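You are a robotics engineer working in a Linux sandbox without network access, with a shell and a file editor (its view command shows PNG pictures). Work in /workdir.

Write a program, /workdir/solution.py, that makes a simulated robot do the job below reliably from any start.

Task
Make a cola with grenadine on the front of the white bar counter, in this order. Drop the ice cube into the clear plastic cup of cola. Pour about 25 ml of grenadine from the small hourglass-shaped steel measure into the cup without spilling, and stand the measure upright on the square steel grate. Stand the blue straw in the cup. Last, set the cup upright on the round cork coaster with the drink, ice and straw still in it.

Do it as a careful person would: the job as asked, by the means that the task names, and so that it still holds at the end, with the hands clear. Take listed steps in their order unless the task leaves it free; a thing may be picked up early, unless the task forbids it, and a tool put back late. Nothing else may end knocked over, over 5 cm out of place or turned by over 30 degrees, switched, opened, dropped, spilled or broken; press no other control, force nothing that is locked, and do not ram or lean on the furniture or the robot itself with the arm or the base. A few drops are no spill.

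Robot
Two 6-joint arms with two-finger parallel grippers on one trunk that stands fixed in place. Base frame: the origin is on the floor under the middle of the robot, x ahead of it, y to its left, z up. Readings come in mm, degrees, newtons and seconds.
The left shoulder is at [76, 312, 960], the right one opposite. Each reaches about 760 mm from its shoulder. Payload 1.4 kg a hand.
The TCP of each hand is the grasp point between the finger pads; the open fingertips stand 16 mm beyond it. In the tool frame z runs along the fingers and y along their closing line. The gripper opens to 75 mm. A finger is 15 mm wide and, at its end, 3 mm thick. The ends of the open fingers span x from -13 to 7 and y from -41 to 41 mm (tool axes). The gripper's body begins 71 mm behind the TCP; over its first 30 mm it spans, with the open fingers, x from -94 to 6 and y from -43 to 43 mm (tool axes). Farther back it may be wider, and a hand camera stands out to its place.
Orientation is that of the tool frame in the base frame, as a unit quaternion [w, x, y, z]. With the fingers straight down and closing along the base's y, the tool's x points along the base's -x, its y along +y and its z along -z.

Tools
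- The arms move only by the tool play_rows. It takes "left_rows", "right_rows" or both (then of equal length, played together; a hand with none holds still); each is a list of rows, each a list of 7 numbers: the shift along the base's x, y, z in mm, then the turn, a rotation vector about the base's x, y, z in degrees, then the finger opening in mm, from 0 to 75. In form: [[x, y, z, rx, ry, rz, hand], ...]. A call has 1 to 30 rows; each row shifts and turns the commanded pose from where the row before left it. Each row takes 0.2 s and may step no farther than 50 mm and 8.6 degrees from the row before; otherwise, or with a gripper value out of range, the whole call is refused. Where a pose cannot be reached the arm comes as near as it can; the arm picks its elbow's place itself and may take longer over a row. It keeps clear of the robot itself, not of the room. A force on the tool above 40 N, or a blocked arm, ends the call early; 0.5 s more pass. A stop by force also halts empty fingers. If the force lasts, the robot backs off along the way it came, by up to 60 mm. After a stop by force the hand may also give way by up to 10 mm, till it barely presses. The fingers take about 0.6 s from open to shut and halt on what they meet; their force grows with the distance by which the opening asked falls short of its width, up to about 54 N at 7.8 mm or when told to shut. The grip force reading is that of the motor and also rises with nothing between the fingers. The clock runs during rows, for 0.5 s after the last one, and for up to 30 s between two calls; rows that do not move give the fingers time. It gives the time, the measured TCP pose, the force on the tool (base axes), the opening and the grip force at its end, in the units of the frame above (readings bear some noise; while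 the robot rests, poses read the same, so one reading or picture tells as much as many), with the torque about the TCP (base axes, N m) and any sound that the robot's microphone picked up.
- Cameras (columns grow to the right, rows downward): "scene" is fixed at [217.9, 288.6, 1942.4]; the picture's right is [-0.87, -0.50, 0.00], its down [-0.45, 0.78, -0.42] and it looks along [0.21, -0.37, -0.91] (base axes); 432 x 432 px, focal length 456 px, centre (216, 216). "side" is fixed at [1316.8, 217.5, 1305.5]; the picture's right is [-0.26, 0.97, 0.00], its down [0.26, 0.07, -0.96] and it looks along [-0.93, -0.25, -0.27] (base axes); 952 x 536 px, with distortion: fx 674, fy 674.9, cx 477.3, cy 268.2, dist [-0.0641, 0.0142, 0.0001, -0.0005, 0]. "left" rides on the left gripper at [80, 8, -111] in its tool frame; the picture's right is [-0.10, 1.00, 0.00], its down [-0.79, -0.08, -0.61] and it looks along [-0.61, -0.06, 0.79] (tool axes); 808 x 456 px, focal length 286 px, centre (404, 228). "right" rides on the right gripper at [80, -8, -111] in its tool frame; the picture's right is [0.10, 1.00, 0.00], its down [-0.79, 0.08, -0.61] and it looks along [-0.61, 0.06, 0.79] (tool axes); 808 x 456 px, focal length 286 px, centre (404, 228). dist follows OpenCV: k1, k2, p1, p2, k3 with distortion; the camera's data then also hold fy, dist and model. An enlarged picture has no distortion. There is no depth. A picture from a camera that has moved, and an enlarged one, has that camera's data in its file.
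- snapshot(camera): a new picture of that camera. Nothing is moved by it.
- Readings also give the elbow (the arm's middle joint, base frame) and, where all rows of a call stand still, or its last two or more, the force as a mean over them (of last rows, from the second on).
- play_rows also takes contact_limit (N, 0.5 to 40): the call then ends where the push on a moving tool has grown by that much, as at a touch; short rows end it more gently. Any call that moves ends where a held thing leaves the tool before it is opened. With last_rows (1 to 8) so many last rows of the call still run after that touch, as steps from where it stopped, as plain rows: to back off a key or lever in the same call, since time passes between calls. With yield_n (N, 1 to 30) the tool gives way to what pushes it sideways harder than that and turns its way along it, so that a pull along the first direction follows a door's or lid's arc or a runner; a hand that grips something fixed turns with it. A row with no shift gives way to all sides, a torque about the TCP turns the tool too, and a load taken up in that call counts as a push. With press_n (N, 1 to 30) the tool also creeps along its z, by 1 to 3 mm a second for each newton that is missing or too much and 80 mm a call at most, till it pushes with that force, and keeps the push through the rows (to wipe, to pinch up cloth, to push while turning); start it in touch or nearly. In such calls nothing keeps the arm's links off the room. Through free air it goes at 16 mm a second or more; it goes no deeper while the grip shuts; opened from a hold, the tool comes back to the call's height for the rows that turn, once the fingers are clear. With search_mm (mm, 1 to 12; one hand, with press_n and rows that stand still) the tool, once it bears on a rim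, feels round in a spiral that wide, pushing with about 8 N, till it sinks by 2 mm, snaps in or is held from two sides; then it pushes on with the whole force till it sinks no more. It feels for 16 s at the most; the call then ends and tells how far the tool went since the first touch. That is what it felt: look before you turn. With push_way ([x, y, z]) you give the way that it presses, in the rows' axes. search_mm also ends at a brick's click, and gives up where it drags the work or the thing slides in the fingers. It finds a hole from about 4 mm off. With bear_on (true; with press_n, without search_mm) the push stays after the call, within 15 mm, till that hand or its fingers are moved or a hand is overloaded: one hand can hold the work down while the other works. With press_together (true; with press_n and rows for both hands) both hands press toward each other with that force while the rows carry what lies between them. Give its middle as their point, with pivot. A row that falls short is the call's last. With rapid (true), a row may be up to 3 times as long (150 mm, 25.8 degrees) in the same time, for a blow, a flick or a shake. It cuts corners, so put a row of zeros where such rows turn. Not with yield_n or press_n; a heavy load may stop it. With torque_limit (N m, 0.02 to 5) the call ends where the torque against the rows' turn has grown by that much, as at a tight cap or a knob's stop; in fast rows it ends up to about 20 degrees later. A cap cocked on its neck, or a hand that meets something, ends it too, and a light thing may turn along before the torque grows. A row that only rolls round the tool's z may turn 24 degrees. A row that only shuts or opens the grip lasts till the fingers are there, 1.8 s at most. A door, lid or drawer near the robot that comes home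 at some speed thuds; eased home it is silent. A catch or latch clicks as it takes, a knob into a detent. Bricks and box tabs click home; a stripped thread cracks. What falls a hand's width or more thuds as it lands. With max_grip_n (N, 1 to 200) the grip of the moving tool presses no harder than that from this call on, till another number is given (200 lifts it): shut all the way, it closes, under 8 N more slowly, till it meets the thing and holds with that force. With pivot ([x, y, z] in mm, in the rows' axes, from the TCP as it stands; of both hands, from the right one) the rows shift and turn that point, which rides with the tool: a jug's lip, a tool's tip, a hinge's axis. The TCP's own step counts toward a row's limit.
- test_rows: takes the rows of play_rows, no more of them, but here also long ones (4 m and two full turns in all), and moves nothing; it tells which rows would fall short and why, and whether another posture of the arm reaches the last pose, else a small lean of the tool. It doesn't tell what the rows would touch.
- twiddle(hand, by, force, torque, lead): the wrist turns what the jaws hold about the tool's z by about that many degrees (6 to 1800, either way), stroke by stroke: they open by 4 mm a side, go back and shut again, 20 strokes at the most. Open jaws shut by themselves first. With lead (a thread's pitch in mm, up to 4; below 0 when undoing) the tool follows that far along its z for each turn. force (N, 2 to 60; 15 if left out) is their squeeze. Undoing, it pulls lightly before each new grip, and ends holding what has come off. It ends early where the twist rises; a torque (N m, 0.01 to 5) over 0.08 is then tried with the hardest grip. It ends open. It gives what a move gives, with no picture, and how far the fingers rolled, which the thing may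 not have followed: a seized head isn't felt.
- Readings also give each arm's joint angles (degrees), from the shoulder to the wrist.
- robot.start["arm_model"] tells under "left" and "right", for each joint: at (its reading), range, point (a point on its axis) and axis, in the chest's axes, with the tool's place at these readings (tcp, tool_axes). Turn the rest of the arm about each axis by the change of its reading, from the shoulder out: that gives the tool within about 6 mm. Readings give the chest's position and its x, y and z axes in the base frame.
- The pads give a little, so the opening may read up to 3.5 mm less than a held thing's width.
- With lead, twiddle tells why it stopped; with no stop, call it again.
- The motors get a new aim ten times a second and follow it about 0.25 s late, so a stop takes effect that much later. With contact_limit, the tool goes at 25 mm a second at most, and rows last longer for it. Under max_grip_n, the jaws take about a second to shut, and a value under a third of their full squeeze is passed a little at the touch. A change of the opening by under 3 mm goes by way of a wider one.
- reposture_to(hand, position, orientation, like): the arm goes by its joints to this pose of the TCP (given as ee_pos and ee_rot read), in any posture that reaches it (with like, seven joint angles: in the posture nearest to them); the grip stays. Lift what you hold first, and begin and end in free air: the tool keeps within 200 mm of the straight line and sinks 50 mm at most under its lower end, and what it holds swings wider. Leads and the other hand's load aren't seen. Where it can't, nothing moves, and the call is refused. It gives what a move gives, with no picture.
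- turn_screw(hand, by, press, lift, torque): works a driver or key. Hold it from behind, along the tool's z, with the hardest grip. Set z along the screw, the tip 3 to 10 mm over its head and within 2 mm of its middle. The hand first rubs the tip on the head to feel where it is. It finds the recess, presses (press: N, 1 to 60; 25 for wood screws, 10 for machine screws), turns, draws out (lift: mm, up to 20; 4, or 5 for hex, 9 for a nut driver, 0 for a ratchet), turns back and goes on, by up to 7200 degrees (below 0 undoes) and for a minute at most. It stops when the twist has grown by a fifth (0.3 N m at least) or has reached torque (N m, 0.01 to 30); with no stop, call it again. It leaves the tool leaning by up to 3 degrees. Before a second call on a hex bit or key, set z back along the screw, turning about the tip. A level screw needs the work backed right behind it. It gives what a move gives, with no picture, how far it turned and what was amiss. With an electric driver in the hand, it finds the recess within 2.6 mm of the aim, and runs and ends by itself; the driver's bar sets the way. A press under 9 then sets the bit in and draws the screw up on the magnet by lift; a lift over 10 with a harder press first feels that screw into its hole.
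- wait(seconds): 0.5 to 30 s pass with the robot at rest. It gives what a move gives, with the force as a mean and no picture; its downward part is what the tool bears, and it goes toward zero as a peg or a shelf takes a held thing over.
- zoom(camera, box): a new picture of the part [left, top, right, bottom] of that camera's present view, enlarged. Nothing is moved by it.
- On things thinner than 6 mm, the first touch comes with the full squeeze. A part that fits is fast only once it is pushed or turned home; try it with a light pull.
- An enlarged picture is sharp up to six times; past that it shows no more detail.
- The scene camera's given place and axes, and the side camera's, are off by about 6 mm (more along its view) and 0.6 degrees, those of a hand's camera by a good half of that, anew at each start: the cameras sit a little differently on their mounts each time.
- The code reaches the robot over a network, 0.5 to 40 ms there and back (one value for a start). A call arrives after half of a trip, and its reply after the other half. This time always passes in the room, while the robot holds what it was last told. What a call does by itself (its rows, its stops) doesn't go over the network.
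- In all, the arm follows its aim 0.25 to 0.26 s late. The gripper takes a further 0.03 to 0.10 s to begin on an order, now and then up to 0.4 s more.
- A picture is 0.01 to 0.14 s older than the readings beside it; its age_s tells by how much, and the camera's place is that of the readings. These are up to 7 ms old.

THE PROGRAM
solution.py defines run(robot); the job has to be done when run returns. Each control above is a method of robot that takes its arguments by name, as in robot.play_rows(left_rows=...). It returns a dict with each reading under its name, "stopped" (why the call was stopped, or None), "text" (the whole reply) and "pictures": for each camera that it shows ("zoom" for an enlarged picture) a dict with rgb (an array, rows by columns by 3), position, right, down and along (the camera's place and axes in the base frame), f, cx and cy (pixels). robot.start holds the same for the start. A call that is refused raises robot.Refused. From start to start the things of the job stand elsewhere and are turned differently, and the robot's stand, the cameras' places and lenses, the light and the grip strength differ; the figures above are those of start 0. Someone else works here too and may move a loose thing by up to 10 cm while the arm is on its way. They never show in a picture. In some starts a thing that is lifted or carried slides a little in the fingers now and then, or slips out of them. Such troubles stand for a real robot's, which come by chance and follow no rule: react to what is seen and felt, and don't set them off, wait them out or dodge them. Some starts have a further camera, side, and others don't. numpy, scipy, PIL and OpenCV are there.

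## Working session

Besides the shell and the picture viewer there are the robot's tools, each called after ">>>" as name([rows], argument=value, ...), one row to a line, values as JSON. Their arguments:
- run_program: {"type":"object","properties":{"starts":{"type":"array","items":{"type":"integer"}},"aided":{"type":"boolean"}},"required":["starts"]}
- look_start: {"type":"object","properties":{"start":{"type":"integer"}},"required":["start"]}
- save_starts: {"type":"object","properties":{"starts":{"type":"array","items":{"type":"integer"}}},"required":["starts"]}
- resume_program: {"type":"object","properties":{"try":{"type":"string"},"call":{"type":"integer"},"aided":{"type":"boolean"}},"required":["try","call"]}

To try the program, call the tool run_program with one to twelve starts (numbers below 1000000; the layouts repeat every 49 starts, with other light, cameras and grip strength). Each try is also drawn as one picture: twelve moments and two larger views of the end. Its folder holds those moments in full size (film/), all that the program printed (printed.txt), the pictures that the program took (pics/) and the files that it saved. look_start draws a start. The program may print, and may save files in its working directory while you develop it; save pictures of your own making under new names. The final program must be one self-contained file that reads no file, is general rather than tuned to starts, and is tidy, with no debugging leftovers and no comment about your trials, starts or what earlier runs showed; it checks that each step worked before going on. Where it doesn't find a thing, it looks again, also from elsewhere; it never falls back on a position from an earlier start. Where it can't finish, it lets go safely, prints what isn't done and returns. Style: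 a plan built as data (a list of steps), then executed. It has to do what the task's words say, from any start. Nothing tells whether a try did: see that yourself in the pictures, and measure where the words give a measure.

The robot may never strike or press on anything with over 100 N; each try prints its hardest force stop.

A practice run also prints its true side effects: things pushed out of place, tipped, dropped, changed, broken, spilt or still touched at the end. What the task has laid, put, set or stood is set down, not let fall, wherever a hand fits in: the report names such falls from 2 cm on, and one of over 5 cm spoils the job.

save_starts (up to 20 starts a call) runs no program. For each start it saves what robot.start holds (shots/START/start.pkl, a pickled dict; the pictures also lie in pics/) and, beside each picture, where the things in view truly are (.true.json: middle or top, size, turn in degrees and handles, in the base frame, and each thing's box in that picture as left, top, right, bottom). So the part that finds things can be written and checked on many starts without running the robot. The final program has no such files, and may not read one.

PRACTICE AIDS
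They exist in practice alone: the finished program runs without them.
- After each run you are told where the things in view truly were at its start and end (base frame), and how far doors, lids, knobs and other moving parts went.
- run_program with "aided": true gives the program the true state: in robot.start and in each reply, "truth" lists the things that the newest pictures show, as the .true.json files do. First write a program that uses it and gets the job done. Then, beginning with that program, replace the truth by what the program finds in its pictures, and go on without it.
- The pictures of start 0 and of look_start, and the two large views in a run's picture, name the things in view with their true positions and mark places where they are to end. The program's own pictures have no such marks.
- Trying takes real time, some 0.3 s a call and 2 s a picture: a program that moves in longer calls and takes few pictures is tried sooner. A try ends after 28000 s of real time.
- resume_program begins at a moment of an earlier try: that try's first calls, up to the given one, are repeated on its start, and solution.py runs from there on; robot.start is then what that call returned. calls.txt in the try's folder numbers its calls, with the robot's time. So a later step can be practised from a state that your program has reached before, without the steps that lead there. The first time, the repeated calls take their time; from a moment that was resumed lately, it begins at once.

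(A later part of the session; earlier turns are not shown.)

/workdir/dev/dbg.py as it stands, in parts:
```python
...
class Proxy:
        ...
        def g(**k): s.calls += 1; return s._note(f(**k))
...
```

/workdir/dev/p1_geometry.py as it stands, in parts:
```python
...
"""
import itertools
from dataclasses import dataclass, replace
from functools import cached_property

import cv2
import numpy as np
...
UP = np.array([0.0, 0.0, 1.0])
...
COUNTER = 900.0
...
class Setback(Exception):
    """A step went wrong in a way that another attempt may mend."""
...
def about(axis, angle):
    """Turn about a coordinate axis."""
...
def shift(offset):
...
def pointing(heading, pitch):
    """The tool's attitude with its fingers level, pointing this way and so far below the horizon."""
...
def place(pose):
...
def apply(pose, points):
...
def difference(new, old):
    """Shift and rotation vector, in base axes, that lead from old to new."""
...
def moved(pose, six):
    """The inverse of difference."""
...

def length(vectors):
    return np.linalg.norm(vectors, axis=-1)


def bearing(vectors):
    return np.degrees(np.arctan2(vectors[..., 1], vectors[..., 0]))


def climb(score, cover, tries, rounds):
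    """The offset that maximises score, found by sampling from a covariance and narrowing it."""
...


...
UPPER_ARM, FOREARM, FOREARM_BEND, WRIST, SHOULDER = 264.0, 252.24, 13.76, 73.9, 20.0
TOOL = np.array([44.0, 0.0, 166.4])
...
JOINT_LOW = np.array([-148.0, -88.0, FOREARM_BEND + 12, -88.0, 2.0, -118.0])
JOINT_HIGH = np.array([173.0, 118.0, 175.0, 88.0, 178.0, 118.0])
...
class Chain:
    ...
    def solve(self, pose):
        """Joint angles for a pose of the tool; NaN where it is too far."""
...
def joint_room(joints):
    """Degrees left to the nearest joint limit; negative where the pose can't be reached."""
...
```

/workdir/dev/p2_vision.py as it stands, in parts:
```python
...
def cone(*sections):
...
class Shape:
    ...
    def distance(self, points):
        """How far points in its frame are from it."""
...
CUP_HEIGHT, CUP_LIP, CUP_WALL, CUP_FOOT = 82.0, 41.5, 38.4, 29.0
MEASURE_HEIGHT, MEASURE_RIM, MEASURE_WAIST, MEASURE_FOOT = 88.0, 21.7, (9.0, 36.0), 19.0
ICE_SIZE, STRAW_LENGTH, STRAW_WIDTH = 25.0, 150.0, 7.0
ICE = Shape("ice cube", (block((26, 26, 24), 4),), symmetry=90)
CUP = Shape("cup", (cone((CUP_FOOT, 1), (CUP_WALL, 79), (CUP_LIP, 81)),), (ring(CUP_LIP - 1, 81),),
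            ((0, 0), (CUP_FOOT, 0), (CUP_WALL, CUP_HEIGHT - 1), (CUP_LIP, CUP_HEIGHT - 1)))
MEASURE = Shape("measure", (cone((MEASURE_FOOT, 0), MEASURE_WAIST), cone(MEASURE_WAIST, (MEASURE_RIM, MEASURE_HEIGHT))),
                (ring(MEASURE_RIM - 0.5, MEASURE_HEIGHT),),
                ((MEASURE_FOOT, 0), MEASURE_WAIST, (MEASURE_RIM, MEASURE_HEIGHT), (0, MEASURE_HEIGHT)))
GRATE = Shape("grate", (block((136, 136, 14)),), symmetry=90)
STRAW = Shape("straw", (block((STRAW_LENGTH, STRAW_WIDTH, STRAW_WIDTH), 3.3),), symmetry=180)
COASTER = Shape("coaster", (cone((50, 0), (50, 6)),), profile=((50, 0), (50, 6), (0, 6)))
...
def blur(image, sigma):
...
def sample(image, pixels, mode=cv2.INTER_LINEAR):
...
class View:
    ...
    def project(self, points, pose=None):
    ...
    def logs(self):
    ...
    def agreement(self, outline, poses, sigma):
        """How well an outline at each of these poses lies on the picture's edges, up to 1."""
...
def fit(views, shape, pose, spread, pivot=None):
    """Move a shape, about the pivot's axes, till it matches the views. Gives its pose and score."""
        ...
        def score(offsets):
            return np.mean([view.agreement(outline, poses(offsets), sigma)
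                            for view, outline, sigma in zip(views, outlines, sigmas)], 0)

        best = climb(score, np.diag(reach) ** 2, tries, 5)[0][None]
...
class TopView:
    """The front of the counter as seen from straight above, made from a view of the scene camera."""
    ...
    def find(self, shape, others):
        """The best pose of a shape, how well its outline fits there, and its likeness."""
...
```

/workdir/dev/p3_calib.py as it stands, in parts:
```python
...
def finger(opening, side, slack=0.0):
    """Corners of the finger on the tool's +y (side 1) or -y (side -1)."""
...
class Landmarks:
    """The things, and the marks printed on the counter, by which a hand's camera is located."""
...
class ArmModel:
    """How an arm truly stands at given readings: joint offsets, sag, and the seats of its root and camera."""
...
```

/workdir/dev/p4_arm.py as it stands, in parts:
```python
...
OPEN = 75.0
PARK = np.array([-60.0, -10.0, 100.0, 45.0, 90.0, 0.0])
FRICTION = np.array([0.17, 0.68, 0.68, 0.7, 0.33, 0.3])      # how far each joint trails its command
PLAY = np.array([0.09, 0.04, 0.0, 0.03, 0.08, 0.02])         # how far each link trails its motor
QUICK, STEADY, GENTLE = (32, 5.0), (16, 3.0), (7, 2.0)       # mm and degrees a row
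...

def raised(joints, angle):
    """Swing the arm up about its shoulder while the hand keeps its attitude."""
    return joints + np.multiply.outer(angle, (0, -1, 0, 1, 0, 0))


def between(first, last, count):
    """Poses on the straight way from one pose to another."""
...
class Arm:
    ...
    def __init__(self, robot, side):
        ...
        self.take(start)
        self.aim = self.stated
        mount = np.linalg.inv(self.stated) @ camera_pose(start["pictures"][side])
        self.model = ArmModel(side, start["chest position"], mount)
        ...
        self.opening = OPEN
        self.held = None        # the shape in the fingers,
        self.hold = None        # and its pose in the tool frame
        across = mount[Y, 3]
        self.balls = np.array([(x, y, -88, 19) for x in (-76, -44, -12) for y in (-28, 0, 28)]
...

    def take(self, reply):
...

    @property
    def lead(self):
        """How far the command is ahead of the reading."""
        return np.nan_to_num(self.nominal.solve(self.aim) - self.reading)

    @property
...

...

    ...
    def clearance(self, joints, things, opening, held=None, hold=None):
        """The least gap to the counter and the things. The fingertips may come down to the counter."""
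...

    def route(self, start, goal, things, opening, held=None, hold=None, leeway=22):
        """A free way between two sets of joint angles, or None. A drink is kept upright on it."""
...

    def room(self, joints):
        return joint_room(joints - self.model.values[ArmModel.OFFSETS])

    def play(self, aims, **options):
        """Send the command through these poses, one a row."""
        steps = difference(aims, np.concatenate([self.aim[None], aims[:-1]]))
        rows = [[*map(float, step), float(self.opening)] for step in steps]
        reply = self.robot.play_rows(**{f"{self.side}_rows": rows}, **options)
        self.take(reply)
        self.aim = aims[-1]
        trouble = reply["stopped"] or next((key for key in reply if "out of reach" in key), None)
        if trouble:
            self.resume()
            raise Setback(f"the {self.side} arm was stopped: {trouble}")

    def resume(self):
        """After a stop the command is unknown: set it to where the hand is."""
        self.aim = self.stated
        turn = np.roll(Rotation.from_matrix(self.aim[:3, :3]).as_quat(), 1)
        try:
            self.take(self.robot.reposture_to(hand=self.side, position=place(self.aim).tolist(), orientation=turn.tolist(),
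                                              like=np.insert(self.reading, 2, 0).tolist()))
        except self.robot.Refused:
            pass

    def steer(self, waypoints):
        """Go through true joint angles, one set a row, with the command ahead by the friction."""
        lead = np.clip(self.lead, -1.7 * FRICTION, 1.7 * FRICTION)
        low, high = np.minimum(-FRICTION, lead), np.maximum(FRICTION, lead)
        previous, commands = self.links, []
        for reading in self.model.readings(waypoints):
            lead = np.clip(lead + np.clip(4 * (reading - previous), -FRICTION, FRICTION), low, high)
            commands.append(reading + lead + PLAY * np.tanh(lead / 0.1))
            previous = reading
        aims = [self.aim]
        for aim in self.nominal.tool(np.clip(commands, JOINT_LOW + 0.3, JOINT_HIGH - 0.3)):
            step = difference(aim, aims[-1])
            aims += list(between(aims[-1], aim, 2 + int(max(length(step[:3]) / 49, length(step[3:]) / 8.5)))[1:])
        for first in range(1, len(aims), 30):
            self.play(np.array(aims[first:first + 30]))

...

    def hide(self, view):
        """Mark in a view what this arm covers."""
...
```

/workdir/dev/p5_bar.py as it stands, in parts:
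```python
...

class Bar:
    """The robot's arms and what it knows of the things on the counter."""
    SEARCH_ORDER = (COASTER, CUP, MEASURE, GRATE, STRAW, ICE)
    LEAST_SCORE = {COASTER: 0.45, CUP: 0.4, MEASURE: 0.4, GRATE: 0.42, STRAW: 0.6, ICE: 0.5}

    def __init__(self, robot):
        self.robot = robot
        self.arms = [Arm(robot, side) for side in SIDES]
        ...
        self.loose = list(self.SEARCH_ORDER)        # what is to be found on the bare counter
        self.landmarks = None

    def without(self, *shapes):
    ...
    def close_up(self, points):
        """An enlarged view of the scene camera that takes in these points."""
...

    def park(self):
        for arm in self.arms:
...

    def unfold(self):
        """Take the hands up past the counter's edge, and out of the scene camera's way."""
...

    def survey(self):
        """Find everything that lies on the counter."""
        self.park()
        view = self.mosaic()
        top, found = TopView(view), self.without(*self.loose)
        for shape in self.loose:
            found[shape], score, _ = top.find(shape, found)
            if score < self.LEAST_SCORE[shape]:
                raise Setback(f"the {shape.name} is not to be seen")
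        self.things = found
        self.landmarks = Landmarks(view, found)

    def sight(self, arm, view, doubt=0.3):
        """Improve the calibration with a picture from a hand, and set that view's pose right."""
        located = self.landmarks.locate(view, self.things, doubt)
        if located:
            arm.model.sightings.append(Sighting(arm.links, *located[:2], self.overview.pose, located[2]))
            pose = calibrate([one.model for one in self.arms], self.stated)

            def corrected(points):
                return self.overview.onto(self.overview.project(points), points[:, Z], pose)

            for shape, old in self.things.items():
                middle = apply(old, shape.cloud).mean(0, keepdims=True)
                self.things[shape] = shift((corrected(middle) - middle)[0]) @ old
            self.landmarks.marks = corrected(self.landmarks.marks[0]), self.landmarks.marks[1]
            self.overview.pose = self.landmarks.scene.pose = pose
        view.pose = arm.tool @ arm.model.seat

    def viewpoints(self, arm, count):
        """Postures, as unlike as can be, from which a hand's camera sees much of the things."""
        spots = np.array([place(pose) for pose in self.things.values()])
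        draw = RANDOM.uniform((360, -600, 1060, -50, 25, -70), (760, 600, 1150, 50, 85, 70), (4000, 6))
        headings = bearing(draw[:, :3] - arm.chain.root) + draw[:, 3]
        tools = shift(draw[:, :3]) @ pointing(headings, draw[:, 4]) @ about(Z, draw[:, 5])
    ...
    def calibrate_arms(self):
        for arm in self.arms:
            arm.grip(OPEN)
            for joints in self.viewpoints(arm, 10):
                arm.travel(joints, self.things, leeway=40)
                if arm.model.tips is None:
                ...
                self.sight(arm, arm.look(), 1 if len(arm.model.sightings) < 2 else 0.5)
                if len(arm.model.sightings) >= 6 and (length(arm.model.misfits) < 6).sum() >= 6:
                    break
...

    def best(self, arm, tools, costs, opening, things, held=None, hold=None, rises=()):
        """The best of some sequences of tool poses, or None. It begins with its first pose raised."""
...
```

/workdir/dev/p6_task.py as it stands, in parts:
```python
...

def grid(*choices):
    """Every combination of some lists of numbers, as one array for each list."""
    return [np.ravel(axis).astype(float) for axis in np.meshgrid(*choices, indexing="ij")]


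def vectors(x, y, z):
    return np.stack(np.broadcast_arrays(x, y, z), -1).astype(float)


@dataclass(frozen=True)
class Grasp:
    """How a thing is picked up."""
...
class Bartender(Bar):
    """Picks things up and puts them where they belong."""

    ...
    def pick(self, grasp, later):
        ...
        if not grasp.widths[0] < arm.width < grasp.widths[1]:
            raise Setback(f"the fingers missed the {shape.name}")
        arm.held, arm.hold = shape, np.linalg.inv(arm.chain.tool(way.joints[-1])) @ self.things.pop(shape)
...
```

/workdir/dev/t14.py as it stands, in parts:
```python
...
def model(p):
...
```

```bash
cd /workdir/dev; mkdir -p v1; cp p*.py dbg.py v1/; python - <<'E'
import re
s=open('p4_arm.py').read()
s=s.replace('''FRICTION = np.array([0.17, 0.68, 0.68, 0.7, 0.33, 0.3])      # how far each joint trails its command
''','''FRICTION = np.array([0.21, 0.16, 0.05, 0.16, 0.3, 0.25])     # how far each joint trails its command,
LOAD_FRICTION = np.array([0, 0.06, 0.04, 0.04, 0, 0])        # and how much more for each N m on it
''')
s=s.replace('''def raised(joints, angle):
    """Swing the arm up about its shoulder while the hand keeps its attitude."""
    return joints + np.multiply.outer(angle, (0, -1, 0, 1, 0, 0))
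''','''def raised(joints, height):
    """Swing the arm up about its shoulder, by about so many mm, while the hand keeps its attitude."""
    shoulder, elbow = np.radians(joints[..., 1]), np.radians(joints[..., 1] + joints[..., 2] - FOREARM_BEND)
    lever = np.maximum(UPPER_ARM * np.sin(shoulder) + FOREARM * np.sin(elbow), 120)
    return joints + np.multiply.outer(np.degrees(height / lever), (0, -1, 0, 1, 0, 0))
''')
s=s.replace('''        self.aim = self.stated
        mount =''','''        self.aim = self.stated      # the commanded pose
        self.lead = np.zeros(6)     # how far the command is ahead, to overcome friction
        self.droop = np.zeros(6)    # how far the joints have lately come to rest off their goals
        mount =''')
s=s.replace('''        self.held = None        # the shape in the fingers,
        self.hold = None        # and its pose in the tool frame
''','''        self.grasp = None           # by which something is held,
        self.hold = None            # and its pose in the tool frame
''')
s=s.replace('''    @property
    def lead(self):
        """How far the command is ahead of the reading."""
        return np.nan_to_num(self.nominal.solve(self.aim) - self.reading)
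''','''    @property
    def held(self):
        return self.grasp and self.grasp.shape
''')
a=s.index('    def route('); b=s.index('    def hide(')
s=s[:a]+'''    def room(self, joints):
        return joint_room(joints - self.model.values[ArmModel.OFFSETS])

    def route(self, goal, things, leeway):
        """A free way to a set of joint angles, or None. A drink is kept upright on it."""
        def gap(joints):
            return self.clearance(joints, things, self.opening, self.held, self.hold)

        start = self.joints
        needed = min(leeway, gap(np.array([start, goal])).min() - 3)
        least_room = min(1, self.room(start) - 1)
        for rises in sorted(itertools.product((0, 25, 50, 85, 130, 190), repeat=2), key=sum):
            first, last = raised(start, rises[0]), raised(goal, rises[1])
            across = np.linspace(first, last, 24)
            if self.held in (MEASURE, CUP):
                tools = self.chain.tool(across)
                level = between(tools[0], tools[-1], len(tools))
                level[:, :3, 3] = place(tools) + (level - tools)[:, :3, :3] @ TOOL
                across = self.chain.solve(level)
            path = np.vstack([np.linspace(start, first, 6), across, np.linspace(last, goal, 6)])
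            if self.room(path).min() > least_room and gap(path).min() >= needed:
                return path
        return None

    def play(self, aims, **options):
        """Send the command through these poses, one a row. Gives what cut the call short, if anything."""
        steps = difference(aims, np.concatenate([self.aim[None], aims[:-1]]))
        rows = [[*map(float, step), float(self.opening)] for step in steps]
        reply = self.robot.play_rows(**{f"{self.side}_rows": rows}, **options)
        self.take(reply)
        self.aim = aims[-1]
        trouble = reply["stopped"] or next((key for key in reply if "out of reach" in key), None)
        if trouble:
            self.resume()
        return trouble

    def resume(self):
        """After a stop the command is unknown: set it to where the hand is."""
        self.aim, self.lead, self.droop = self.stated, np.zeros(6), np.zeros(6)
        turn = np.roll(Rotation.from_matrix(self.aim[:3, :3]).as_quat(), 1)
        with suppress(self.robot.Refused):
            self.take(self.robot.reposture_to(hand=self.side, position=place(self.aim).tolist(),
                                              orientation=turn.tolist(), like=np.insert(self.reading, 2, 0).tolist()))

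    def steer(self, waypoints, learn=0.5):
        """Go through true joint angles, one set a row, with the command ahead by the friction."""
        readings, torques = self.model.readings(waypoints), self.chain.torques(waypoints)
        changes, commands = np.diff(np.vstack([self.links, readings]), axis=0), []
        for reading, change, friction in zip(readings, changes, FRICTION + LOAD_FRICTION * np.abs(torques)):
            self.lead = np.clip(self.lead + 4 * change, -friction, friction)
            commands.append(reading + self.lead + PLAY * np.tanh(self.lead / 0.1) - self.droop)
        aims = [self.aim]
        for aim in self.nominal.tool(np.clip(commands - 0.013 * torques, JOINT_LOW - 1, JOINT_HIGH + 1)):
            step = difference(aim, aims[-1])
            aims += list(between(aims[-1], aim, 2 + int(max(length(step[:3]) / 49, length(step[3:]) / 8.5)))[1:])
        for first in range(1, len(aims), 30):
            if trouble := self.play(np.array(aims[first:first + 30])):
                raise Setback(f"the {self.side} arm was stopped ({trouble})")
        self.droop = np.clip(self.droop + learn * (self.links - readings[-1]), -1.5, 1.5)
        if self.grasp and not self.grasp.holds(self.width):
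            raise Setback(f"the {self.held.name} has slipped from the fingers")

    def follow(self, path, pace):
        """Run along a path of true joint angles, easing in and out."""
        path = np.vstack([self.joints, path])
        tools = self.chain.tool(path)
        steps = difference(tools[1:], tools[:-1])
        rows = np.r_[0, np.cumsum(np.max([length(steps[:, :3]) / pace[0], length(steps[:, 3:]) / pace[1],
                                          np.abs(np.diff(path, axis=0)).max(1) / 8], 0) + 1e-6)]
        calls = int(rows[-1] / 25) + 1
        count = int(rows[-1] / calls) + 4
        speeds = np.minimum(np.minimum(np.arange(count), np.arange(count)[::-1]) + 0.5, 3)
        for call in range(calls):
            stations = (call + np.cumsum(speeds) / speeds.sum()) * rows[-1] / calls
            self.steer(np.column_stack([np.interp(stations, rows, column) for column in path.T]))

    def settle(self, joints, tolerance=2.2):
        """Take up what the hand has fallen short by."""
        for _ in range(4):
            if length(place(self.tool) - place(self.chain.tool(joints))) > tolerance:
                self.steer(joints[None], learn=0.3)

    def travel(self, goal, things, leeway=22):
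        path = self.route(goal, things, leeway)
        if path is None:
            raise Setback(f"the {self.side} arm has no free way")
        self.follow(path, STEADY if self.held in (MEASURE, CUP) else QUICK)

    def lower(self, joints):
        """Come down onto a pose, and past it if need be, till the hand is borne. Gives the height of that over it."""
        self.follow(raised(joints, 7)[None], GENTLE)
        self.settle(raised(joints, 7), 3)
        goal = self.chain.tool(joints)[Z, 3]
        for height in np.arange(2.0, -26, -3):
            self.steer(raised(joints, height)[None], learn=0)
            if self.tool[Z, 3] - goal - height > 4.5:
                return self.tool[Z, 3] - goal
        raise Setback(f"the {self.side} hand feels nothing below it")

    def withdraw(self, things):
        """Take the empty hand back or up, whichever is freer."""
        steps = np.arange(6.0, 61, 6)
        backs = [self.chain.solve(self.tool @ shift(vectors(0, 0, -share * steps))) for share in (1, 0.7, 0)]
        paths = np.array([raised(back, share * steps) for back, share in zip(backs, (0.1, 0.7, 1))])
        paths = paths[self.room(paths).min(1) > min(0, self.room(self.joints) - 1)]
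        if len(paths):
            gaps = np.minimum(self.clearance(paths, things, self.opening), 15)
            self.follow(paths[np.argmax(gaps.mean(1) + gaps.min(1))], STEADY)

    def grip(self, opening, force=200):
        self.opening = opening
        for _ in range(2):
            if not self.play(np.array([self.aim] * (1 if opening else 4)), max_grip_n=force):
                return

'''+s[b:]
open('p4_arm.py','w').write(s)

s=open('p1_geometry.py').read()
s=s.replace("import itertools\nfrom dataclasses import dataclass, replace\n","import itertools\nfrom collections.abc import Callable\nfrom contextlib import suppress\nfrom dataclasses import dataclass\n")
s=s.replace('''def climb(''','''def grid(*choices):
    """Every combination of some lists of numbers, as one array for each list."""
    return [np.ravel(axis).astype(float) for axis in np.meshgrid(*choices, indexing="ij")]


def vectors(x, y, z):
    return np.stack(np.broadcast_arrays(x, y, z), -1).astype(float)


def climb(''')
s=s.replace('def length(vectors):\n    return np.linalg.norm(vectors, axis=-1)','def length(vector):\n    return np.linalg.norm(vector, axis=-1)')
s=s.replace('def bearing(vectors):\n    return np.degrees(np.arctan2(vectors[..., 1], vectors[..., 0]))','def bearing(vector):\n    return np.degrees(np.arctan2(vector[..., Y], vector[..., X]))')
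open('p1_geometry.py','w').write(s)

s=open('p2_vision.py').read()
s=s.replace('''            return np.mean([view.agreement(outline, poses(offsets), sigma)
                            for view, outline, sigma in zip(views, outlines, sigmas)], 0)
''','''            return np.mean([view.agreement(outline, poses(offsets), sigma)
                            for view, outline, sigma in zip(views, outlines, sigmas)], 0)
''')
open('p2_vision.py','w').write(s)

s=open('p5_bar.py').read()
a=s.index('@dataclass\nclass Choice'); b=s.index('class Bar:')
s=s[:a]+s[b:s.index('    def best(')].rstrip()+'\n'
s=s.replace('''    def __init__(self, robot):
''','''    LEAST_HAND_SCORE = {COASTER: 0.4, CUP: 0.3, MEASURE: 0.27, GRATE: 0.35, STRAW: 0.4, ICE: 0.38}

    def __init__(self, robot):
''').replace("ICE: 0.5}\n\n    LEAST_HAND","ICE: 0.5}\n    LEAST_HAND")
s=s.replace('''        self.landmarks = None
''','''        self.doubted = set()                        # what seemed to have moved since the last survey
        self.trusted = set()                        # what seemed so, but hadn't
        self.landmarks = None
''',1)
a=s.index('    def park('); b=s.index('    def unfold(')
s=s[:a]+'''    def park(self, swing=0):
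        """Take the arms out of the scene camera's way. A drink stays upright."""
        for arm in self.arms:
            goal = PARK + (swing, 0, 0, 0, 0, 0)
            if arm.held in (MEASURE, CUP):
                pitch = arm.joints[1:4].sum()
                goal[1] += max(0, pitch - 165)
                goal[3:] = pitch - goal[1:3].sum(), *arm.joints[4:]
            if np.abs(arm.joints - goal).max() > 8:
                arm.travel(goal, self.things)

'''+s[b:]
a=s.index('    def survey('); b=s.index('    def sight(')
s=s[:a]+'''    def survey(self):
        """Find everything that lies on the counter; with the arms elsewhere if something doesn't show."""
        for swing in (0, -25, 25):
            self.park(swing)
            view = self.mosaic()
            top, found = TopView(view), self.without(*self.loose)
            for shape in sorted(self.loose, key=self.SEARCH_ORDER.index):
                found[shape], score, _ = top.find(shape, found)
                if score < self.LEAST_SCORE[shape]:
                    break
            else:
                self.trusted = {shape for shape in self.doubted | self.trusted if shape in self.things
                                and length(place(found[shape]) - place(self.things[shape])) < 8}
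                self.things, self.doubted, self.landmarks = found, set(), Landmarks(view, found)
                return
        raise Setback(f"the {shape.name} is not to be seen")

    def refit(self, shape, view=None):
        """Match a standing thing to a hand's view, or else to a close-up. Tells whether it is still there."""
        pose, least = self.things[shape], (self.LEAST_HAND_SCORE if view else self.LEAST_SCORE)[shape]
        spread = {STRAW: (4, 3, 0, 0, 0, 1.5), GRATE: (3, 3, 0, 0, 0, 1.5), ICE: (3, 3, 0, 0, 0, 5)}
        pose, score = fit([view or self.close_up(apply(pose, shape.cloud))], shape, pose,
                          spread.get(shape, (3, 3, 0, 0, 0, 0)))
        if score > least:
            self.things[shape] = pose
        return score > least

    def watch(self, shape, view=None):
        """Make sure that a thing hasn't been moved."""
        if not (view and self.refit(shape, view) or self.refit(shape) or shape in self.trusted):
            self.doubted.add(shape)
            raise Setback(f"the {shape.name} is not where it was")

'''+s[b:]
s=s.replace('''            arm.grip(OPEN)
            for joints in self.viewpoints(arm, 10):
                arm.travel(joints, self.things, leeway=40)''','''            arm.opening = OPEN
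            for joints in self.viewpoints(arm, 10):
                arm.travel(joints, self.things, leeway=40)''')
s=s.replace("len(arm.model.sightings) >= 6 and (length(arm.model.misfits) < 6).sum() >= 6","arm.model.sightings and (length(arm.model.misfits) < 6).sum() >= 5")
open('p5_bar.py','w').write(s)
E
cat > p6_ways.py <<'E'


# ------------------------------------------------------------------ grasps

@dataclass(frozen=True)
class Grasp:
    """How a thing is picked up."""
    shape: Shape
    tools: np.ndarray       # tool poses in the thing's frame,
    costs: np.ndarray       # and how much each is disliked
    opening: float
    force: float
    widths: tuple           # between which the fingers come to rest on it
    slack: tuple            # how far it may slide and turn in them, in tool axes

    def holds(self, width):
        return self.widths[0] < width < self.widths[1]


def fingertips(opening):
    return np.vstack([finger(opening, side)[:4] for side in (1, -1)])


def ice_grasp(opening=54):
    """By two sides. The cost follows how much of each pad gets onto the cube."""
    pitch, cant, short, low = grid((27, 30, 33, 36, 40, 46, 54, 62, 72, 82), (0, -10, 10, -20, 20), (0, 5, 10), (3, 8, 13))
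    tools = about(X, cant) @ pointing(0, pitch)
    tools[:, :3, 3] = vectors(-8 * np.cos(np.radians(pitch)) - short, 0,
                              low - apply(tools, fingertips(opening))[..., Z].min(1))
    x, z = grid(np.arange(-29, 7, 2), np.arange(-11, 16, 2))
    pads = [apply(tools, vectors(x, side * 14, z)[x > z - 20]) for side in (1, -1)]
    area = 4 * np.min([((np.abs(pad[..., X]) < 12) & (pad[..., Z] < 23)).sum(1) for pad in pads], 0)
    costs = 30 * np.exp(-area / 70) + 0.1 * np.abs(pitch - 66) + 0.3 * np.abs(cant) + 0.2 * (short + low - 3)
    return Grasp(ICE, tools[area > 10], costs[area > 10], opening, 15, (18, 39), (3, 0, 3, 0, 5, 0))


def measure_grasp():
    """Across its mouth, from the side."""
    pitch = np.array([14.0, 17, 20, 25, 30, 36, 44])
    tools = shift(vectors(0 * pitch, 0, MEASURE_HEIGHT - 15)) @ pointing(0, pitch)
    return Grasp(MEASURE, tools, 0.1 * np.abs(pitch - 25), OPEN, 40, (25, 48), (4, 0.5, 4, 1, 4, 1))


def straw_grasp(opening=36):
    """Near one end, with the fingertips on the counter."""
    pitch, along = grid((50, 58, 66, 74, 82, 90), (-62, -50, 50, 62))
    tools = pointing(0, pitch)
    tools[:, :3, 3] = vectors(along - 13 * np.cos(np.radians(pitch)), 0,
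                              0.3 - apply(tools, fingertips(opening))[..., Z].min(1))
    costs = 0.25 * (90 - pitch) + 0.1 * (62 - np.abs(along))
    return Grasp(STRAW, tools, costs, opening, 15, (2, 10), (5, 0.3, 2, 0, 5, 0))


def cup_grasp():
    """By its wall, with one finger inside."""
    pitch, side = grid((32, 40, 50, 60, 70, 80), (1, -1))
    tools = shift(vectors(-2, side * (CUP_WALL - 1), CUP_HEIGHT - 8)) @ about(X, -5 * side) @ pointing(0, pitch)
    return Grasp(CUP, tools, 0.2 * np.abs(pitch - 70), 34, 20, (0.5, 16), (3, 2, 3, 4, 4, 4))


ICE_GRASP, MEASURE_GRASP, STRAW_GRASP, CUP_GRASP = ice_grasp(), measure_grasp(), straw_grasp(), cup_grasp()


# -------------------------------------------------------------------- ways

# The pour: the measure's tilt, and its lip's place past the cup's middle and over its rim. What
# runs down the measure's outside while it is steep drips into the cup. At the last tilt 25 ml are out.
POUR = np.array([(0, 10, 100), (13, 10, 96), (24, 10, 90), (36, 8, 79), (48, 2, 64), (60, -4, 47)], float)


@dataclass
class Way:
    """True joint angles for each pose of a move, and how much it is disliked."""
    cost: float
    joints: np.ndarray


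def best_way(arm, tools, costs, opening, things, held=None, hold=None, rises=()):
    """The best of some sequences of tool poses, or None. It begins with its first pose raised."""
    joints = arm.chain.solve(tools)
    joints = np.concatenate([raised(joints[:, :1], np.array(rises, float)), joints], 1)
    room = arm.room(joints).min(1)
    joints, room, costs = joints[room > 1], room[room > 1], np.broadcast_to(costs, room.shape)[room > 1]
    costs = (costs + np.maximum(0, 12 - room) + np.abs(joints[:, -1, 4:] - (90, 0)) @ (0.03, 0.02)
             + 0.01 * np.minimum(length(joints[:, 0] - arm.joints), 60))
    order, way = np.argsort(costs), Way(np.inf, None)
    for first in range(0, len(order), 20):
        batch = order[first:first + 20]
        if way.cost < costs[batch[0]] + 1:
            break
        gaps = arm.clearance(joints[batch], things, opening, held, hold).min(1)
        totals = np.where(gaps > 1, costs[batch] + 1.5 * np.maximum(0, 11 - gaps), np.inf)
        if totals.min() < way.cost:
            way = Way(totals.min(), joints[batch[np.argmin(totals)]])
    return way if np.isfinite(way.cost) else None


class Planner(Bar):
    """Works out where the arms have to go. A hold is a thing's pose in the tool frame."""

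    def way_to_pick(self, arm, grasp, tool):
        shape = grasp.shape
        turn, skew = grid(range(0, 360, shape.symmetry or 10), range(-35, 36, 7) if shape is ICE else [0])
        tools = (self.things[shape] @ about(Z, turn + skew) @ tool)[:, None] @ shift(vectors(0, 0, (-55, -32, -14, 0)))
        return best_way(arm, tools, 0.012 * skew ** 2, grasp.opening, self.things, rises=(20,))

    def way_to_drop_ice(self, arm, hold):
        heading, pitch, depth = grid(range(-45, 46, 15), (28, 35, 45, 55, 65, 75), (0, 8, 16, 24))
        cup = place(self.things[CUP])
        tools = pointing(bearing(cup - arm.chain.root) + heading, pitch)
        tools[:, :3, 3] = cup + vectors(0, 0, CUP_HEIGHT - depth) - apply(tools @ hold, 12 * UP[None])[:, 0]
        sequence = shift(vectors(0, 0, (depth[:, None] + 36) * (1, 0.5, 0))) @ tools[:, None]
        return best_way(arm, sequence, 0.3 * (24 - depth), 38, self.without(ICE), ICE, hold)

    def way_to_pour(self, arm, hold):
        """The lip is kept away from the fingers as far as the arm's reach allows."""
        tilts, past, over = POUR.T
        heading, aside, swirl = grid(range(-60, 61, 12), (0, -15, 15, -28, 28, -38, 38, -48, 48, -58, 58), (0, 0.5))
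        cup = place(self.things[CUP])
        toward = (bearing(cup - arm.chain.root) + heading + aside)[:, None] + np.outer(swirl * aside, tilts / tilts[-1])
        facing = bearing(np.linalg.inv(hold)[:3, Z])
        measures = (shift(cup) @ about(Z, toward) @ shift(vectors(past, 0, CUP_HEIGHT + over)) @ about(Y, tilts)
                    @ shift((-MEASURE_RIM, 0, -MEASURE_HEIGHT)) @ about(Z, -aside - facing)[:, None])
        return best_way(arm, measures @ np.linalg.inv(hold), 10 * (np.abs(aside) / 48) ** 3 + swirl, 2 * MEASURE_RIM,
                        self.without(MEASURE), MEASURE, hold)

    def way_to_stand(self, arm, hold, grasp, spots, costs):
        """Stand a thing, as it stood before, on one of these spots."""
        index, turn = (column.astype(int) for column in grid(range(len(spots)), range(0, 360, 10)))
        tools = shift(spots[index]) @ about(Z, turn) @ np.linalg.inv(hold)
        others = self.without(grasp.shape)
        return best_way(arm, tools[:, None], costs[index], grasp.opening, others, rises=(32, 15))

    def way_to_grate(self, arm, hold):
        offsets = vectors(*grid(*[(0, -20, 20, -38, 38)] * 2), 0)
        spots = apply(self.things[GRATE], offsets + GRATE.height * UP)
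        return self.way_to_stand(arm, hold, MEASURE_GRASP, spots, 0.2 * length(offsets))

    def way_to_coaster(self, arm, hold):
        spots = place(self.things[COASTER])[None] + COASTER.height * UP
        return self.way_to_stand(arm, hold, CUP_GRASP, spots, np.zeros(1))

    def way_to_counter(self, arm, hold, grasp):
        """To a free spot among the other things, if possible one that both arms can reach."""
        others = self.without(grasp.shape)
        corners = np.array([place(pose) for pose in self.things.values()])
        shares = np.random.default_rng(0).dirichlet(np.full(len(corners), 0.4), 400)
        spots = shares @ corners * (1, 1, 0) + COUNTER * UP
        gaps = np.min([shape.distance(apply(np.linalg.inv(pose), spots)) for shape, pose in others.items()], 0)
        far = np.max([length(spots - one.chain.root) for one in self.arms], 0)
        costs = 0.3 * np.maximum(0, 90 - gaps) + 0.1 * np.maximum(0, far - 560) + 1000 * (gaps < 45)
        fallback = None
        for index in np.argsort(costs)[:12]:
            ways = {one: self.way_to_stand(one, hold, grasp, spots[[index]], costs[[index]]) for one in self.arms}
            if all(ways.values()):
                return ways[arm]
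            fallback = fallback or ways[arm]
        return fallback

    def way_to_insert(self, arm, hold):
        """The straw goes down near the wall, beside the ice."""
        spot, twist, roll = grid(range(0, 360, 30), (0, -35, 35, -65, 65), range(0, 360, 15))
        cup = place(self.things[CUP])
        foot = cup + apply(about(Z, spot), np.array([[21.0, 0, 2]]))[:, 0]
        axis = cup + apply(about(Z, spot + twist), np.array([[27.0, 0, CUP_HEIGHT]]))[:, 0] - foot
        end = -np.sign(np.linalg.inv(hold)[X, 3])
        lean = np.degrees(np.arctan2(length(axis[:, :2]), axis[:, Z]))
        straws = (shift(foot) @ about(Z, bearing(axis)) @ about(Y, lean) @ about(Z, roll) @ about(Y, 90 * end)
                  @ shift((-end * STRAW_LENGTH / 2, 0, -STRAW_WIDTH / 2)))
        sequence = shift(vectors(0, 0, (105, 65, 30, 0))) @ (straws @ np.linalg.inv(hold))[:, None]
        return best_way(arm, sequence, 0.02 * np.abs(twist), 24, self.without(STRAW))

    def choose(self, grasp, way, later=None):
        """The arm and the tool pose that best suit the picking, the way, and if possible a later way; or None."""
        best, least = None, np.inf
        for index in np.argsort(grasp.costs):
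            tool, hold = grasp.tools[index], np.linalg.inv(grasp.tools[index])
            for arm in self.arms:
                if grasp.costs[index] + 4 < least and (pick := self.way_to_pick(arm, grasp, tool)):
                    cost = grasp.costs[index] + pick.cost
                    if cost + 2 < least and (move := way(arm, hold)):
                        after = later and later(arm, hold)
                        cost += move.cost + (after.cost if after else 25 if later else 0)
                        if cost < least:
                            best, least = (arm, tool), cost
        return best
E
rm p6_task.py
cat > p7_task.py <<'E'


# ---------------------------------------------------------------- handling

class Bartender(Planner):
    """Picks things up and puts them where they belong."""

    def needed(self, way, purpose):
        if way is None:
            raise Setback(f"no hand can {purpose} from here")
        return way

    def look(self, arm):
        """A picture from a hand, which also corrects its calibration and its hold."""
        view = arm.look()
        self.sight(arm, view)
        if arm.grasp:
            pose, score = fit([view], arm.held, arm.tool @ arm.hold, arm.grasp.slack, pivot=arm.tool)
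            if score > self.LEAST_HAND_SCORE[arm.held]:
                arm.hold = np.linalg.inv(arm.tool) @ pose
        return view

    def pick(self, grasp, arm, tool):
        shape, purpose = grasp.shape, f"pick up the {grasp.shape.name}"
        arm.opening = grasp.opening
        for stop in (0, 2):
            arm.travel(self.needed(self.way_to_pick(arm, grasp, tool), purpose).joints[stop], self.things)
            self.watch(shape, self.look(arm))
        way = self.needed(self.way_to_pick(arm, grasp, tool), purpose)
        if length(way.joints[2] - arm.joints) > 4:
            arm.travel(way.joints[2], self.things)
        if shape is STRAW:
            arm.follow(way.joints[3:-1], GENTLE)
            arm.lower(way.joints[-1])
        else:
            arm.follow(way.joints[3:], GENTLE)
            arm.settle(way.joints[-1])
        arm.grip(0, grasp.force)
        if not grasp.holds(arm.width):
            arm.grip(grasp.opening)
            raise Setback(f"the fingers missed the {shape.name}")
        missed = np.linalg.inv(arm.tool) @ arm.chain.tool(way.joints[-1])
        missed[Y, 3] = 0
        arm.grasp, arm.hold = grasp, missed @ np.linalg.inv(tool)
        self.lift_out(shape)
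        arm.follow(raised(arm.joints, np.array([15, 30])), GENTLE)
        self.look(arm)

    def lift_out(self, shape):
        del self.things[shape]
        if shape in self.loose:
            self.loose.remove(shape)
        if shape is CUP:
            self.things.pop(STRAW, None)

    def release(self, arm, opening):
        self.things[arm.held] = arm.tool @ arm.hold
        arm.grasp, arm.droop = None, np.zeros(6)
        arm.grip(opening)
        arm.withdraw(self.things)

    def set_down(self, arm, way):
        grasp = arm.grasp
        arm.travel(way.joints[0], self.things)
        arm.lower(way.joints[-1])
        self.release(arm, grasp.opening)
        self.park()
        self.things[grasp.shape] = arm.chain.tool(way.joints[-1]) @ arm.hold

    def put_on_counter(self, arm):
        shape = arm.held
        self.set_down(arm, self.needed(self.way_to_counter(arm, arm.hold, arm.grasp), f"put the {shape.name} down"))
        self.loose.append(shape)

    def fetch(self, grasp, way, later=None):
        """Get a thing into a hand that can go a way with it, changing hands by way of the counter if need be."""
        def to_counter(arm, hold):
            return self.way_to_counter(arm, hold, grasp)

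        for _ in range(3):
            if not any(arm.grasp is grasp for arm in self.arms):
                for shape in self.loose:
                    self.watch(shape)
                choice = self.choose(grasp, way, later) or self.choose(grasp, to_counter)
                self.pick(grasp, *self.needed(choice, f"pick up the {grasp.shape.name}"))
            arm = next(arm for arm in self.arms if arm.grasp is grasp)
            if way(arm, arm.hold):
                return arm
            self.put_on_counter(arm)
        raise Setback(f"no hand gets the {grasp.shape.name} to its place")

    def bring(self, grasp, target, way, later=None):
        """Fetch a thing and hold it where a way begins, with the target freshly seen. Gives the arm and the way."""
        arm, purpose = self.fetch(grasp, way, later), f"reach the {target.name}"
        arm.travel(way(arm, arm.hold).joints[0], self.things)
        self.watch(target, self.look(arm))
        final = self.needed(way(arm, arm.hold), purpose)
        if length(final.joints[0] - arm.joints) > 1:
            arm.travel(final.joints[0], self.things)
        return arm, final

    def drop_ice(self):
        arm, way = self.bring(ICE_GRASP, CUP, self.way_to_drop_ice)
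        arm.settle(way.joints[0])
        arm.follow(way.joints[1:], GENTLE)
        arm.grasp = None
        arm.grip(38)
        arm.follow(way.joints[::-1], STEADY)
        arm.look()
        self.park()

    def pour(self):
        arm, way = self.bring(MEASURE_GRASP, CUP, self.way_to_pour, self.way_to_grate)
        arm.settle(way.joints[0])
        arm.follow(way.joints[1:], (7, 2.4))
        self.robot.wait(seconds=3)
        self.look(arm)
        arm.follow(way.joints[::-1], STEADY)
        self.robot.wait(seconds=1)

    def stand_measure(self):
        self.set_down(*self.bring(MEASURE_GRASP, GRATE, self.way_to_grate))
        self.loose.remove(GRATE)

    def insert_straw(self):
        arm, way = self.bring(STRAW_GRASP, CUP, self.way_to_insert)
        arm.settle(way.joints[0])
        arm.follow(way.joints[1:-1], GENTLE)
        arm.lower(way.joints[-1])
        self.release(arm, 24)
        self.park()

    def serve(self):
        self.set_down(*self.bring(CUP_GRASP, COASTER, self.way_to_coaster))

    def check_ice(self):
        pass

    def check_level(self):
        pass

    def check_measure(self):
        self.watch(MEASURE)

    def check_straw(self):
        """Find the straw, which has to stand on the cup's floor and lean on its rim."""
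        cup = shift(place(self.things[CUP]))
        view = self.close_up(apply(cup, cone((CUP_LIP, 0), (80, 140))))
        blue = view.logs[..., 2] - view.logs[..., 0]
        blue = blur(np.clip(blue - np.median(blue), 0, 0.5) / 0.5, 2)
        stations, weights = np.linspace(40, 175, 46), np.where(np.linspace(40, 175, 46) < STRAW_LENGTH, 1, -1)

        def poses(values):
            foot = vectors(values[:, 0], values[:, 1], 3)
            axis = apply(about(Z, values[:, 2]), np.array([[CUP_WALL - 4, 0, CUP_HEIGHT]]))[:, 0] - foot
            rise = np.degrees(np.arcsin(axis[:, Z] / length(axis)))
            return cup @ shift(foot) @ about(Z, bearing(axis)) @ about(Y, -rise)

        def score(values):
            seen = sample(blue, view.project(apply(poses(values), vectors(stations, 0, 0))))
            return seen @ weights / (weights > 0).sum() - 0.1 * np.maximum(0, length(values[:, :2]) - CUP_FOOT + 3)

        guesses = np.column_stack(grid(range(-24, 25, 4), range(-24, 25, 4), range(0, 360, 5)))
        guess = guesses[np.argmax(score(guesses))]
        best = guess + climb(lambda offsets: score(guess + offsets), np.diag([9.0, 9, 16]), 300, 4)[0][None]
        self.straw_score = score(best)[0]
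        if score(best)[0] < 0.5:
            self.things.pop(STRAW, None)
            self.loose.append(STRAW)
            raise Setback("the straw isn't in the cup")
        self.things[STRAW] = poses(best)[0] @ shift((STRAW_LENGTH / 2, 0, -STRAW_WIDTH / 2))

    def check_cup(self):
        self.watch(CUP)
        self.check_straw()

    def recover(self):
        """After a setback: get the hands clear and look at everything anew."""
        for arm in self.arms:
            if arm.grasp and not arm.grasp.holds(arm.width):
                self.loose.append(arm.held)
                arm.grasp = None
            if not arm.grasp and np.abs(arm.joints[1:] - PARK[1:]).max() > 8:
                arm.withdraw(self.things)
        self.survey()

    def let_go(self):
        for arm in self.arms:
            with suppress(Setback):
                if arm.grasp:
                    self.put_on_counter(arm)
        with suppress(Setback):
            self.park()


# -------------------------------------------------------------------- plan

@dataclass(frozen=True)
class Step:
    words: str
    action: Callable
    check: Callable = None      # where the action doesn't check itself


PLAN = [
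    Step("raise the arms", Bartender.unfold),
    Step("find the things", Bartender.survey),
    Step("calibrate the arms", Bartender.calibrate_arms),
    Step("drop the ice cube into the cup", Bartender.drop_ice, Bartender.check_ice),
    Step("pour the grenadine into the cup", Bartender.pour, Bartender.check_level),
    Step("stand the measure on the grate", Bartender.stand_measure, Bartender.check_measure),
    Step("stand the straw in the cup", Bartender.insert_straw, Bartender.check_straw),
    Step("set the cup on the coaster", Bartender.serve, Bartender.check_cup),
]
ATTEMPTS = 4


def carry_out(bar, step):
    """Tells whether the step has worked."""
    for attempt in range(ATTEMPTS):
        try:
            if attempt:
                bar.recover()
            step.action(bar)
            if step.check:
                step.check(bar)
            return True
        except (Setback, bar.robot.Refused) as setback:
            print(f"Trying to {step.words}: {setback}.")
    return False


def run(robot):
    bar = Bartender(robot)
    for index, step in enumerate(PLAN):
        if not carry_out(bar, step):
            bar.let_go()
            print("Not done: " + "; ".join(rest.words for rest in PLAN[index:]) + ".")
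            return
    print("The drink stands on the coaster.")
E
cat > t16.py <<'E'
from lib import *
# offline planning on all layouts
L=np.load('layouts.npy'); st=pickle.load(open('../shots/0/start.pkl','rb'))
class R: start=st
def bar_for(i):
    b=Bartender(R); b.things={s:shift((l[0],l[1],900))@about(Z,0 if s is STRAW else l[2]) for s,l in zip((ICE,CUP,MEASURE,GRATE,STRAW,COASTER),L[i])}
    for a in b.arms: a.reading=PARK.copy()
    return b
def plan(b,g,way,later,held,out):
    for _ in range(3):
        if held is None:
            held=b.choose(g,way,later) or b.choose(g,lambda a,h:b.way_to_counter(a,h,g))
            if not held: out.append('FAILpick'); return
            out.append(f"{g.shape.name[:2]}:{held[0].side[0]}{np.degrees(np.arcsin(-held[1][2,2])):.0f}/{b.way_to_pick(held[0],g,held[1]).cost:.0f}+{g.costs[np.argmin(np.abs(g.tools-held[1]).sum((1,2)))]:.0f}")
        arm,tool=held; hold=np.linalg.inv(tool); w=way(arm,hold)
        if w: out.append('>%.0f'%w.cost); return held
        b.things.pop(g.shape); w=b.way_to_counter(arm,hold,g)
        if not w: out.append('FAILrelay'); return
        b.things[g.shape]=arm.chain.tool(w.joints[-1])@hold; out.append(f'RELAY{place(b.things[g.shape])[:2].astype(int)}'); held=None
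    out.append('FAIL')
if __name__=='__main__':
  for i in eval(sys.argv[1]):
    b=bar_for(i); out=[]; t0=time.time(); only=sys.argv[2] if len(sys.argv)>2 else 'imsc'
    if 'i' in only: plan(b,ICE_GRASP,b.way_to_drop_ice,None,None,out)
    b.things.pop(ICE,0)
    if 'm' in only:
        h=plan(b,MEASURE_GRASP,b.way_to_pour,b.way_to_grate,None,out)
        if h: plan(b,MEASURE_GRASP,b.way_to_grate,None,h,out)
    b.things[MEASURE]=shift((0,0,14))@b.things[GRATE]
    if 's' in only: plan(b,STRAW_GRASP,b.way_to_insert,None,None,out)
    b.things.pop(STRAW,0)
    if 'c' in only: plan(b,CUP_GRASP,b.way_to_coaster,None,None,out)
    print(i,*out,'%.0fs'%(time.time()-t0),flush=True)
E
export OMP_NUM_THREADS=1 OPENBLAS_NUM_THREADS=1; (timeout 550 python t16.py "range(0,49,2)" > o1.txt 2>&1 &  timeout 550 python t16.py "range(1,49,2)" > o2.txt 2>&1; wait); sort -n o1.txt o2.txt
```

```text
0 ic:l62/2+1 >8 me:r25/1+0 >4 >1 st:l74/3+4 >1 cu:l60/1+2 >3 1s
1 ic:l46/2+5 >8 me:l20/2+0 >20 >6 st:l66/4+6 >2 cu:l40/6+6 >1 1s
2 ic:l62/1+1 >8 me:r25/1+0 >7 >1 st:l74/3+4 >1 cu:l60/1+2 >1 1s
3 ic:l62/2+1 >10 me:l20/1+0 >10 >1 st:l74/4+4 >1 cu:l50/1+4 >1 1s
4 ic:l72/1+1 >8 me:r20/1+0 >12 >1 st:l74/3+4 >1 cu:r50/1+4 >1 1s
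5 ic:l62/1+1 >9 me:r25/1+0 >4 >1 st:l74/3+4 >2 cu:r60/1+2 >1 1s
6 ic:l62/2+1 >8 me:r25/1+0 >12 >1 st:l74/3+4 >1 cu:l50/1+4 >1 1s
7 ic:l46/2+5 >8 me:r20/1+0 >12 >1 st:l74/3+4 >1 cu:r50/1+4 >1 1s
8 ic:l40/3+6 >10 me:r25/1+0 >7 >1 st:l74/4+4 >1 cu:r60/1+2 >1 1s
9 ic:l62/2+1 >10 me:r20/1+0 >20 >1 st:l74/3+4 >1 cu:l40/7+6 >1 1s
10 ic:l40/4+3 >8 me:r25/1+0 >4 >1 st:l74/4+4 >1 cu:r69/1+0 >1 1s
11 ic:l46/2+7 >21 me:r20/1+0 >20 >1 st:l74/4+4 >1 cu:r40/6+6 >1 2s
12 ic:l62/3+1 >8 me:r25/1+0 >8 >1 st:l74/3+4 >1 cu:r60/1+2 >1 2s
13 ic:l40/2+6 >8 me:r20/1+0 >7 >1 st:l74/4+4 >1 cu:r60/1+2 >1 1s
14 ic:l62/1+1 >10 me:r17/5+1 >20 >1 st:l74/3+4 >1 cu:l50/1+4 >1 1s
15 ic:l54/1+2 >8 me:r36/1+1 >8 >1 st:l74/3+4 >1 cu:r60/1+2 >1 1s
16 ic:l36/14+8 >8 me:r25/1+0 RELAY[535  18] me:l20/1+0 >7 RELAY[535  18] me:r25/1+0 >1 st:l66/3+6 >2 cu:l40/6+6 >1 1s
17 ic:l62/2+1 >10 me:r20/1+0 >20 >1 st:l74/3+4 >1 cu:l50/1+4 >1 2s
18 ic:l46/2+3 >8 me:l20/1+0 >2 >5 st:l74/4+4 >1 cu:l69/1+0 >1 1s
19 ic:r40/2+6 >8 me:r25/1+0 >7 >1 st:l66/3+6 >2 cu:r60/1+2 >1 1s
20 ic:l62/1+1 >8 me:r25/1+0 >13 >1 st:l74/4+4 >1 cu:r50/1+4 >1 1s
21 ic:l62/2+1 >8 me:r20/1+0 >7 >1 st:l74/3+4 >1 cu:l60/1+2 >1 1s
22 ic:l62/2+1 >8 me:r20/1+0 >12 >1 st:l74/3+4 >1 cu:l50/1+4 >1 1s
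23 ic:r46/2+3 >9 me:r20/1+0 >12 >1 st:l74/3+4 >1 cu:l50/2+4 >1 2s
24 FAILpick me:l20/1+0 >12 RELAY[558  63] me:r25/1+0 >1 st:l74/3+5 >8 cu:l40/6+6 >1 1s
25 ic:l46/1+5 >8 me:r25/1+0 >4 >1 st:l74/4+4 >1 cu:r60/1+2 >1 1s
26 ic:r54/1+2 >10 me:r20/1+0 >12 >1 st:l74/3+4 >1 cu:r50/1+4 >1 1s
27 ic:l62/1+1 >8 me:r25/1+0 >7 >1 st:l74/3+4 >1 cu:l60/1+2 >1 1s
28 ic:l40/1+3 >8 me:r25/1+0 >4 >1 st:l74/4+4 >1 cu:r69/1+0 >1 1s
29 ic:l46/2+3 >8 me:r25/1+0 >4 >1 st:l74/3+4 >1 cu:r69/1+0 >1 1s
30 ic:l62/2+1 >10 me:r25/1+0 >7 >1 st:l66/3+6 >2 cu:r60/1+2 >1 1s
31 ic:l46/1+5 >8 me:l14/26+1 >12 >5 st:l74/4+4 >1 cu:l50/3+4 >1 2s
32 ic:r62/1+1 >10 me:r20/2+0 >12 >1 st:l74/3+4 >1 cu:r50/1+4 >1 1s
33 ic:l34/7+34 >8 me:l25/1+0 >4 RELAY[543 106] me:r17/4+1 >11 st:l74/4+4 >5 cu:l50/1+4 >1 1s
34 ic:l40/9+6 >5 me:l20/1+0 >4 >3 st:l66/4+6 >5 cu:l69/1+0 >1 1s
35 ic:l62/2+1 >10 me:r25/1+0 >4 >1 st:l74/4+4 >1 cu:r69/1+0 >1 2s
36 ic:l40/1+3 >8 me:r17/4+1 >7 >1 st:l66/3+6 >2 cu:r50/1+4 >1 1s
37 ic:r46/2+5 >5 me:r25/1+0 >4 >1 st:l74/4+4 >1 cu:r69/1+0 >1 1s
38 ic:r36/18+8 >8 me:r25/1+0 >7 >1 st:l66/8+6 >2 cu:r60/1+2 >1 1s
39 FAILpick me:r25/1+0 >12 >1 st:l74/4+5 >6 cu:r50/1+4 >1 1s
40 ic:l62/1+1 >10 me:r20/1+0 >12 >1 st:l74/3+4 >1 cu:l50/1+4 >1 1s
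41 ic:l62/2+1 >8 me:l25/1+0 >4 RELAY[591 -86] me:r25/1+0 >1 st:l74/4+4 >5 cu:l60/1+2 >1 1s
42 ic:l72/2+1 >8 me:r25/1+0 >4 >1 st:l74/3+4 >1 cu:r60/1+2 >1 1s
43 ic:l46/1+5 >8 me:r17/4+1 >12 >1 st:l74/3+4 >1 cu:r50/2+4 >1 1s
44 ic:r46/1+3 >9 me:r20/1+0 >10 >1 st:l74/3+4 >1 cu:r50/1+4 >1 2s
45 ic:l46/1+5 >8 me:r20/1+0 >7 >1 st:l74/4+4 >2 cu:r60/1+2 >1 1s
46 ic:l33/34+19 >7 me:r20/1+0 >20 >1 st:l74/3+4 >6 cu:l40/7+6 >1 1s
47 ic:r54/1+2 >8 me:r25/1+0 >4 >1 st:l74/4+4 >1 cu:r60/1+2 >1 1s
48 ic:l36/23+8 >13 me:r20/1+0 >12 >1 st:l74/3+4 >6 cu:r50/1+4 >1 2s
```

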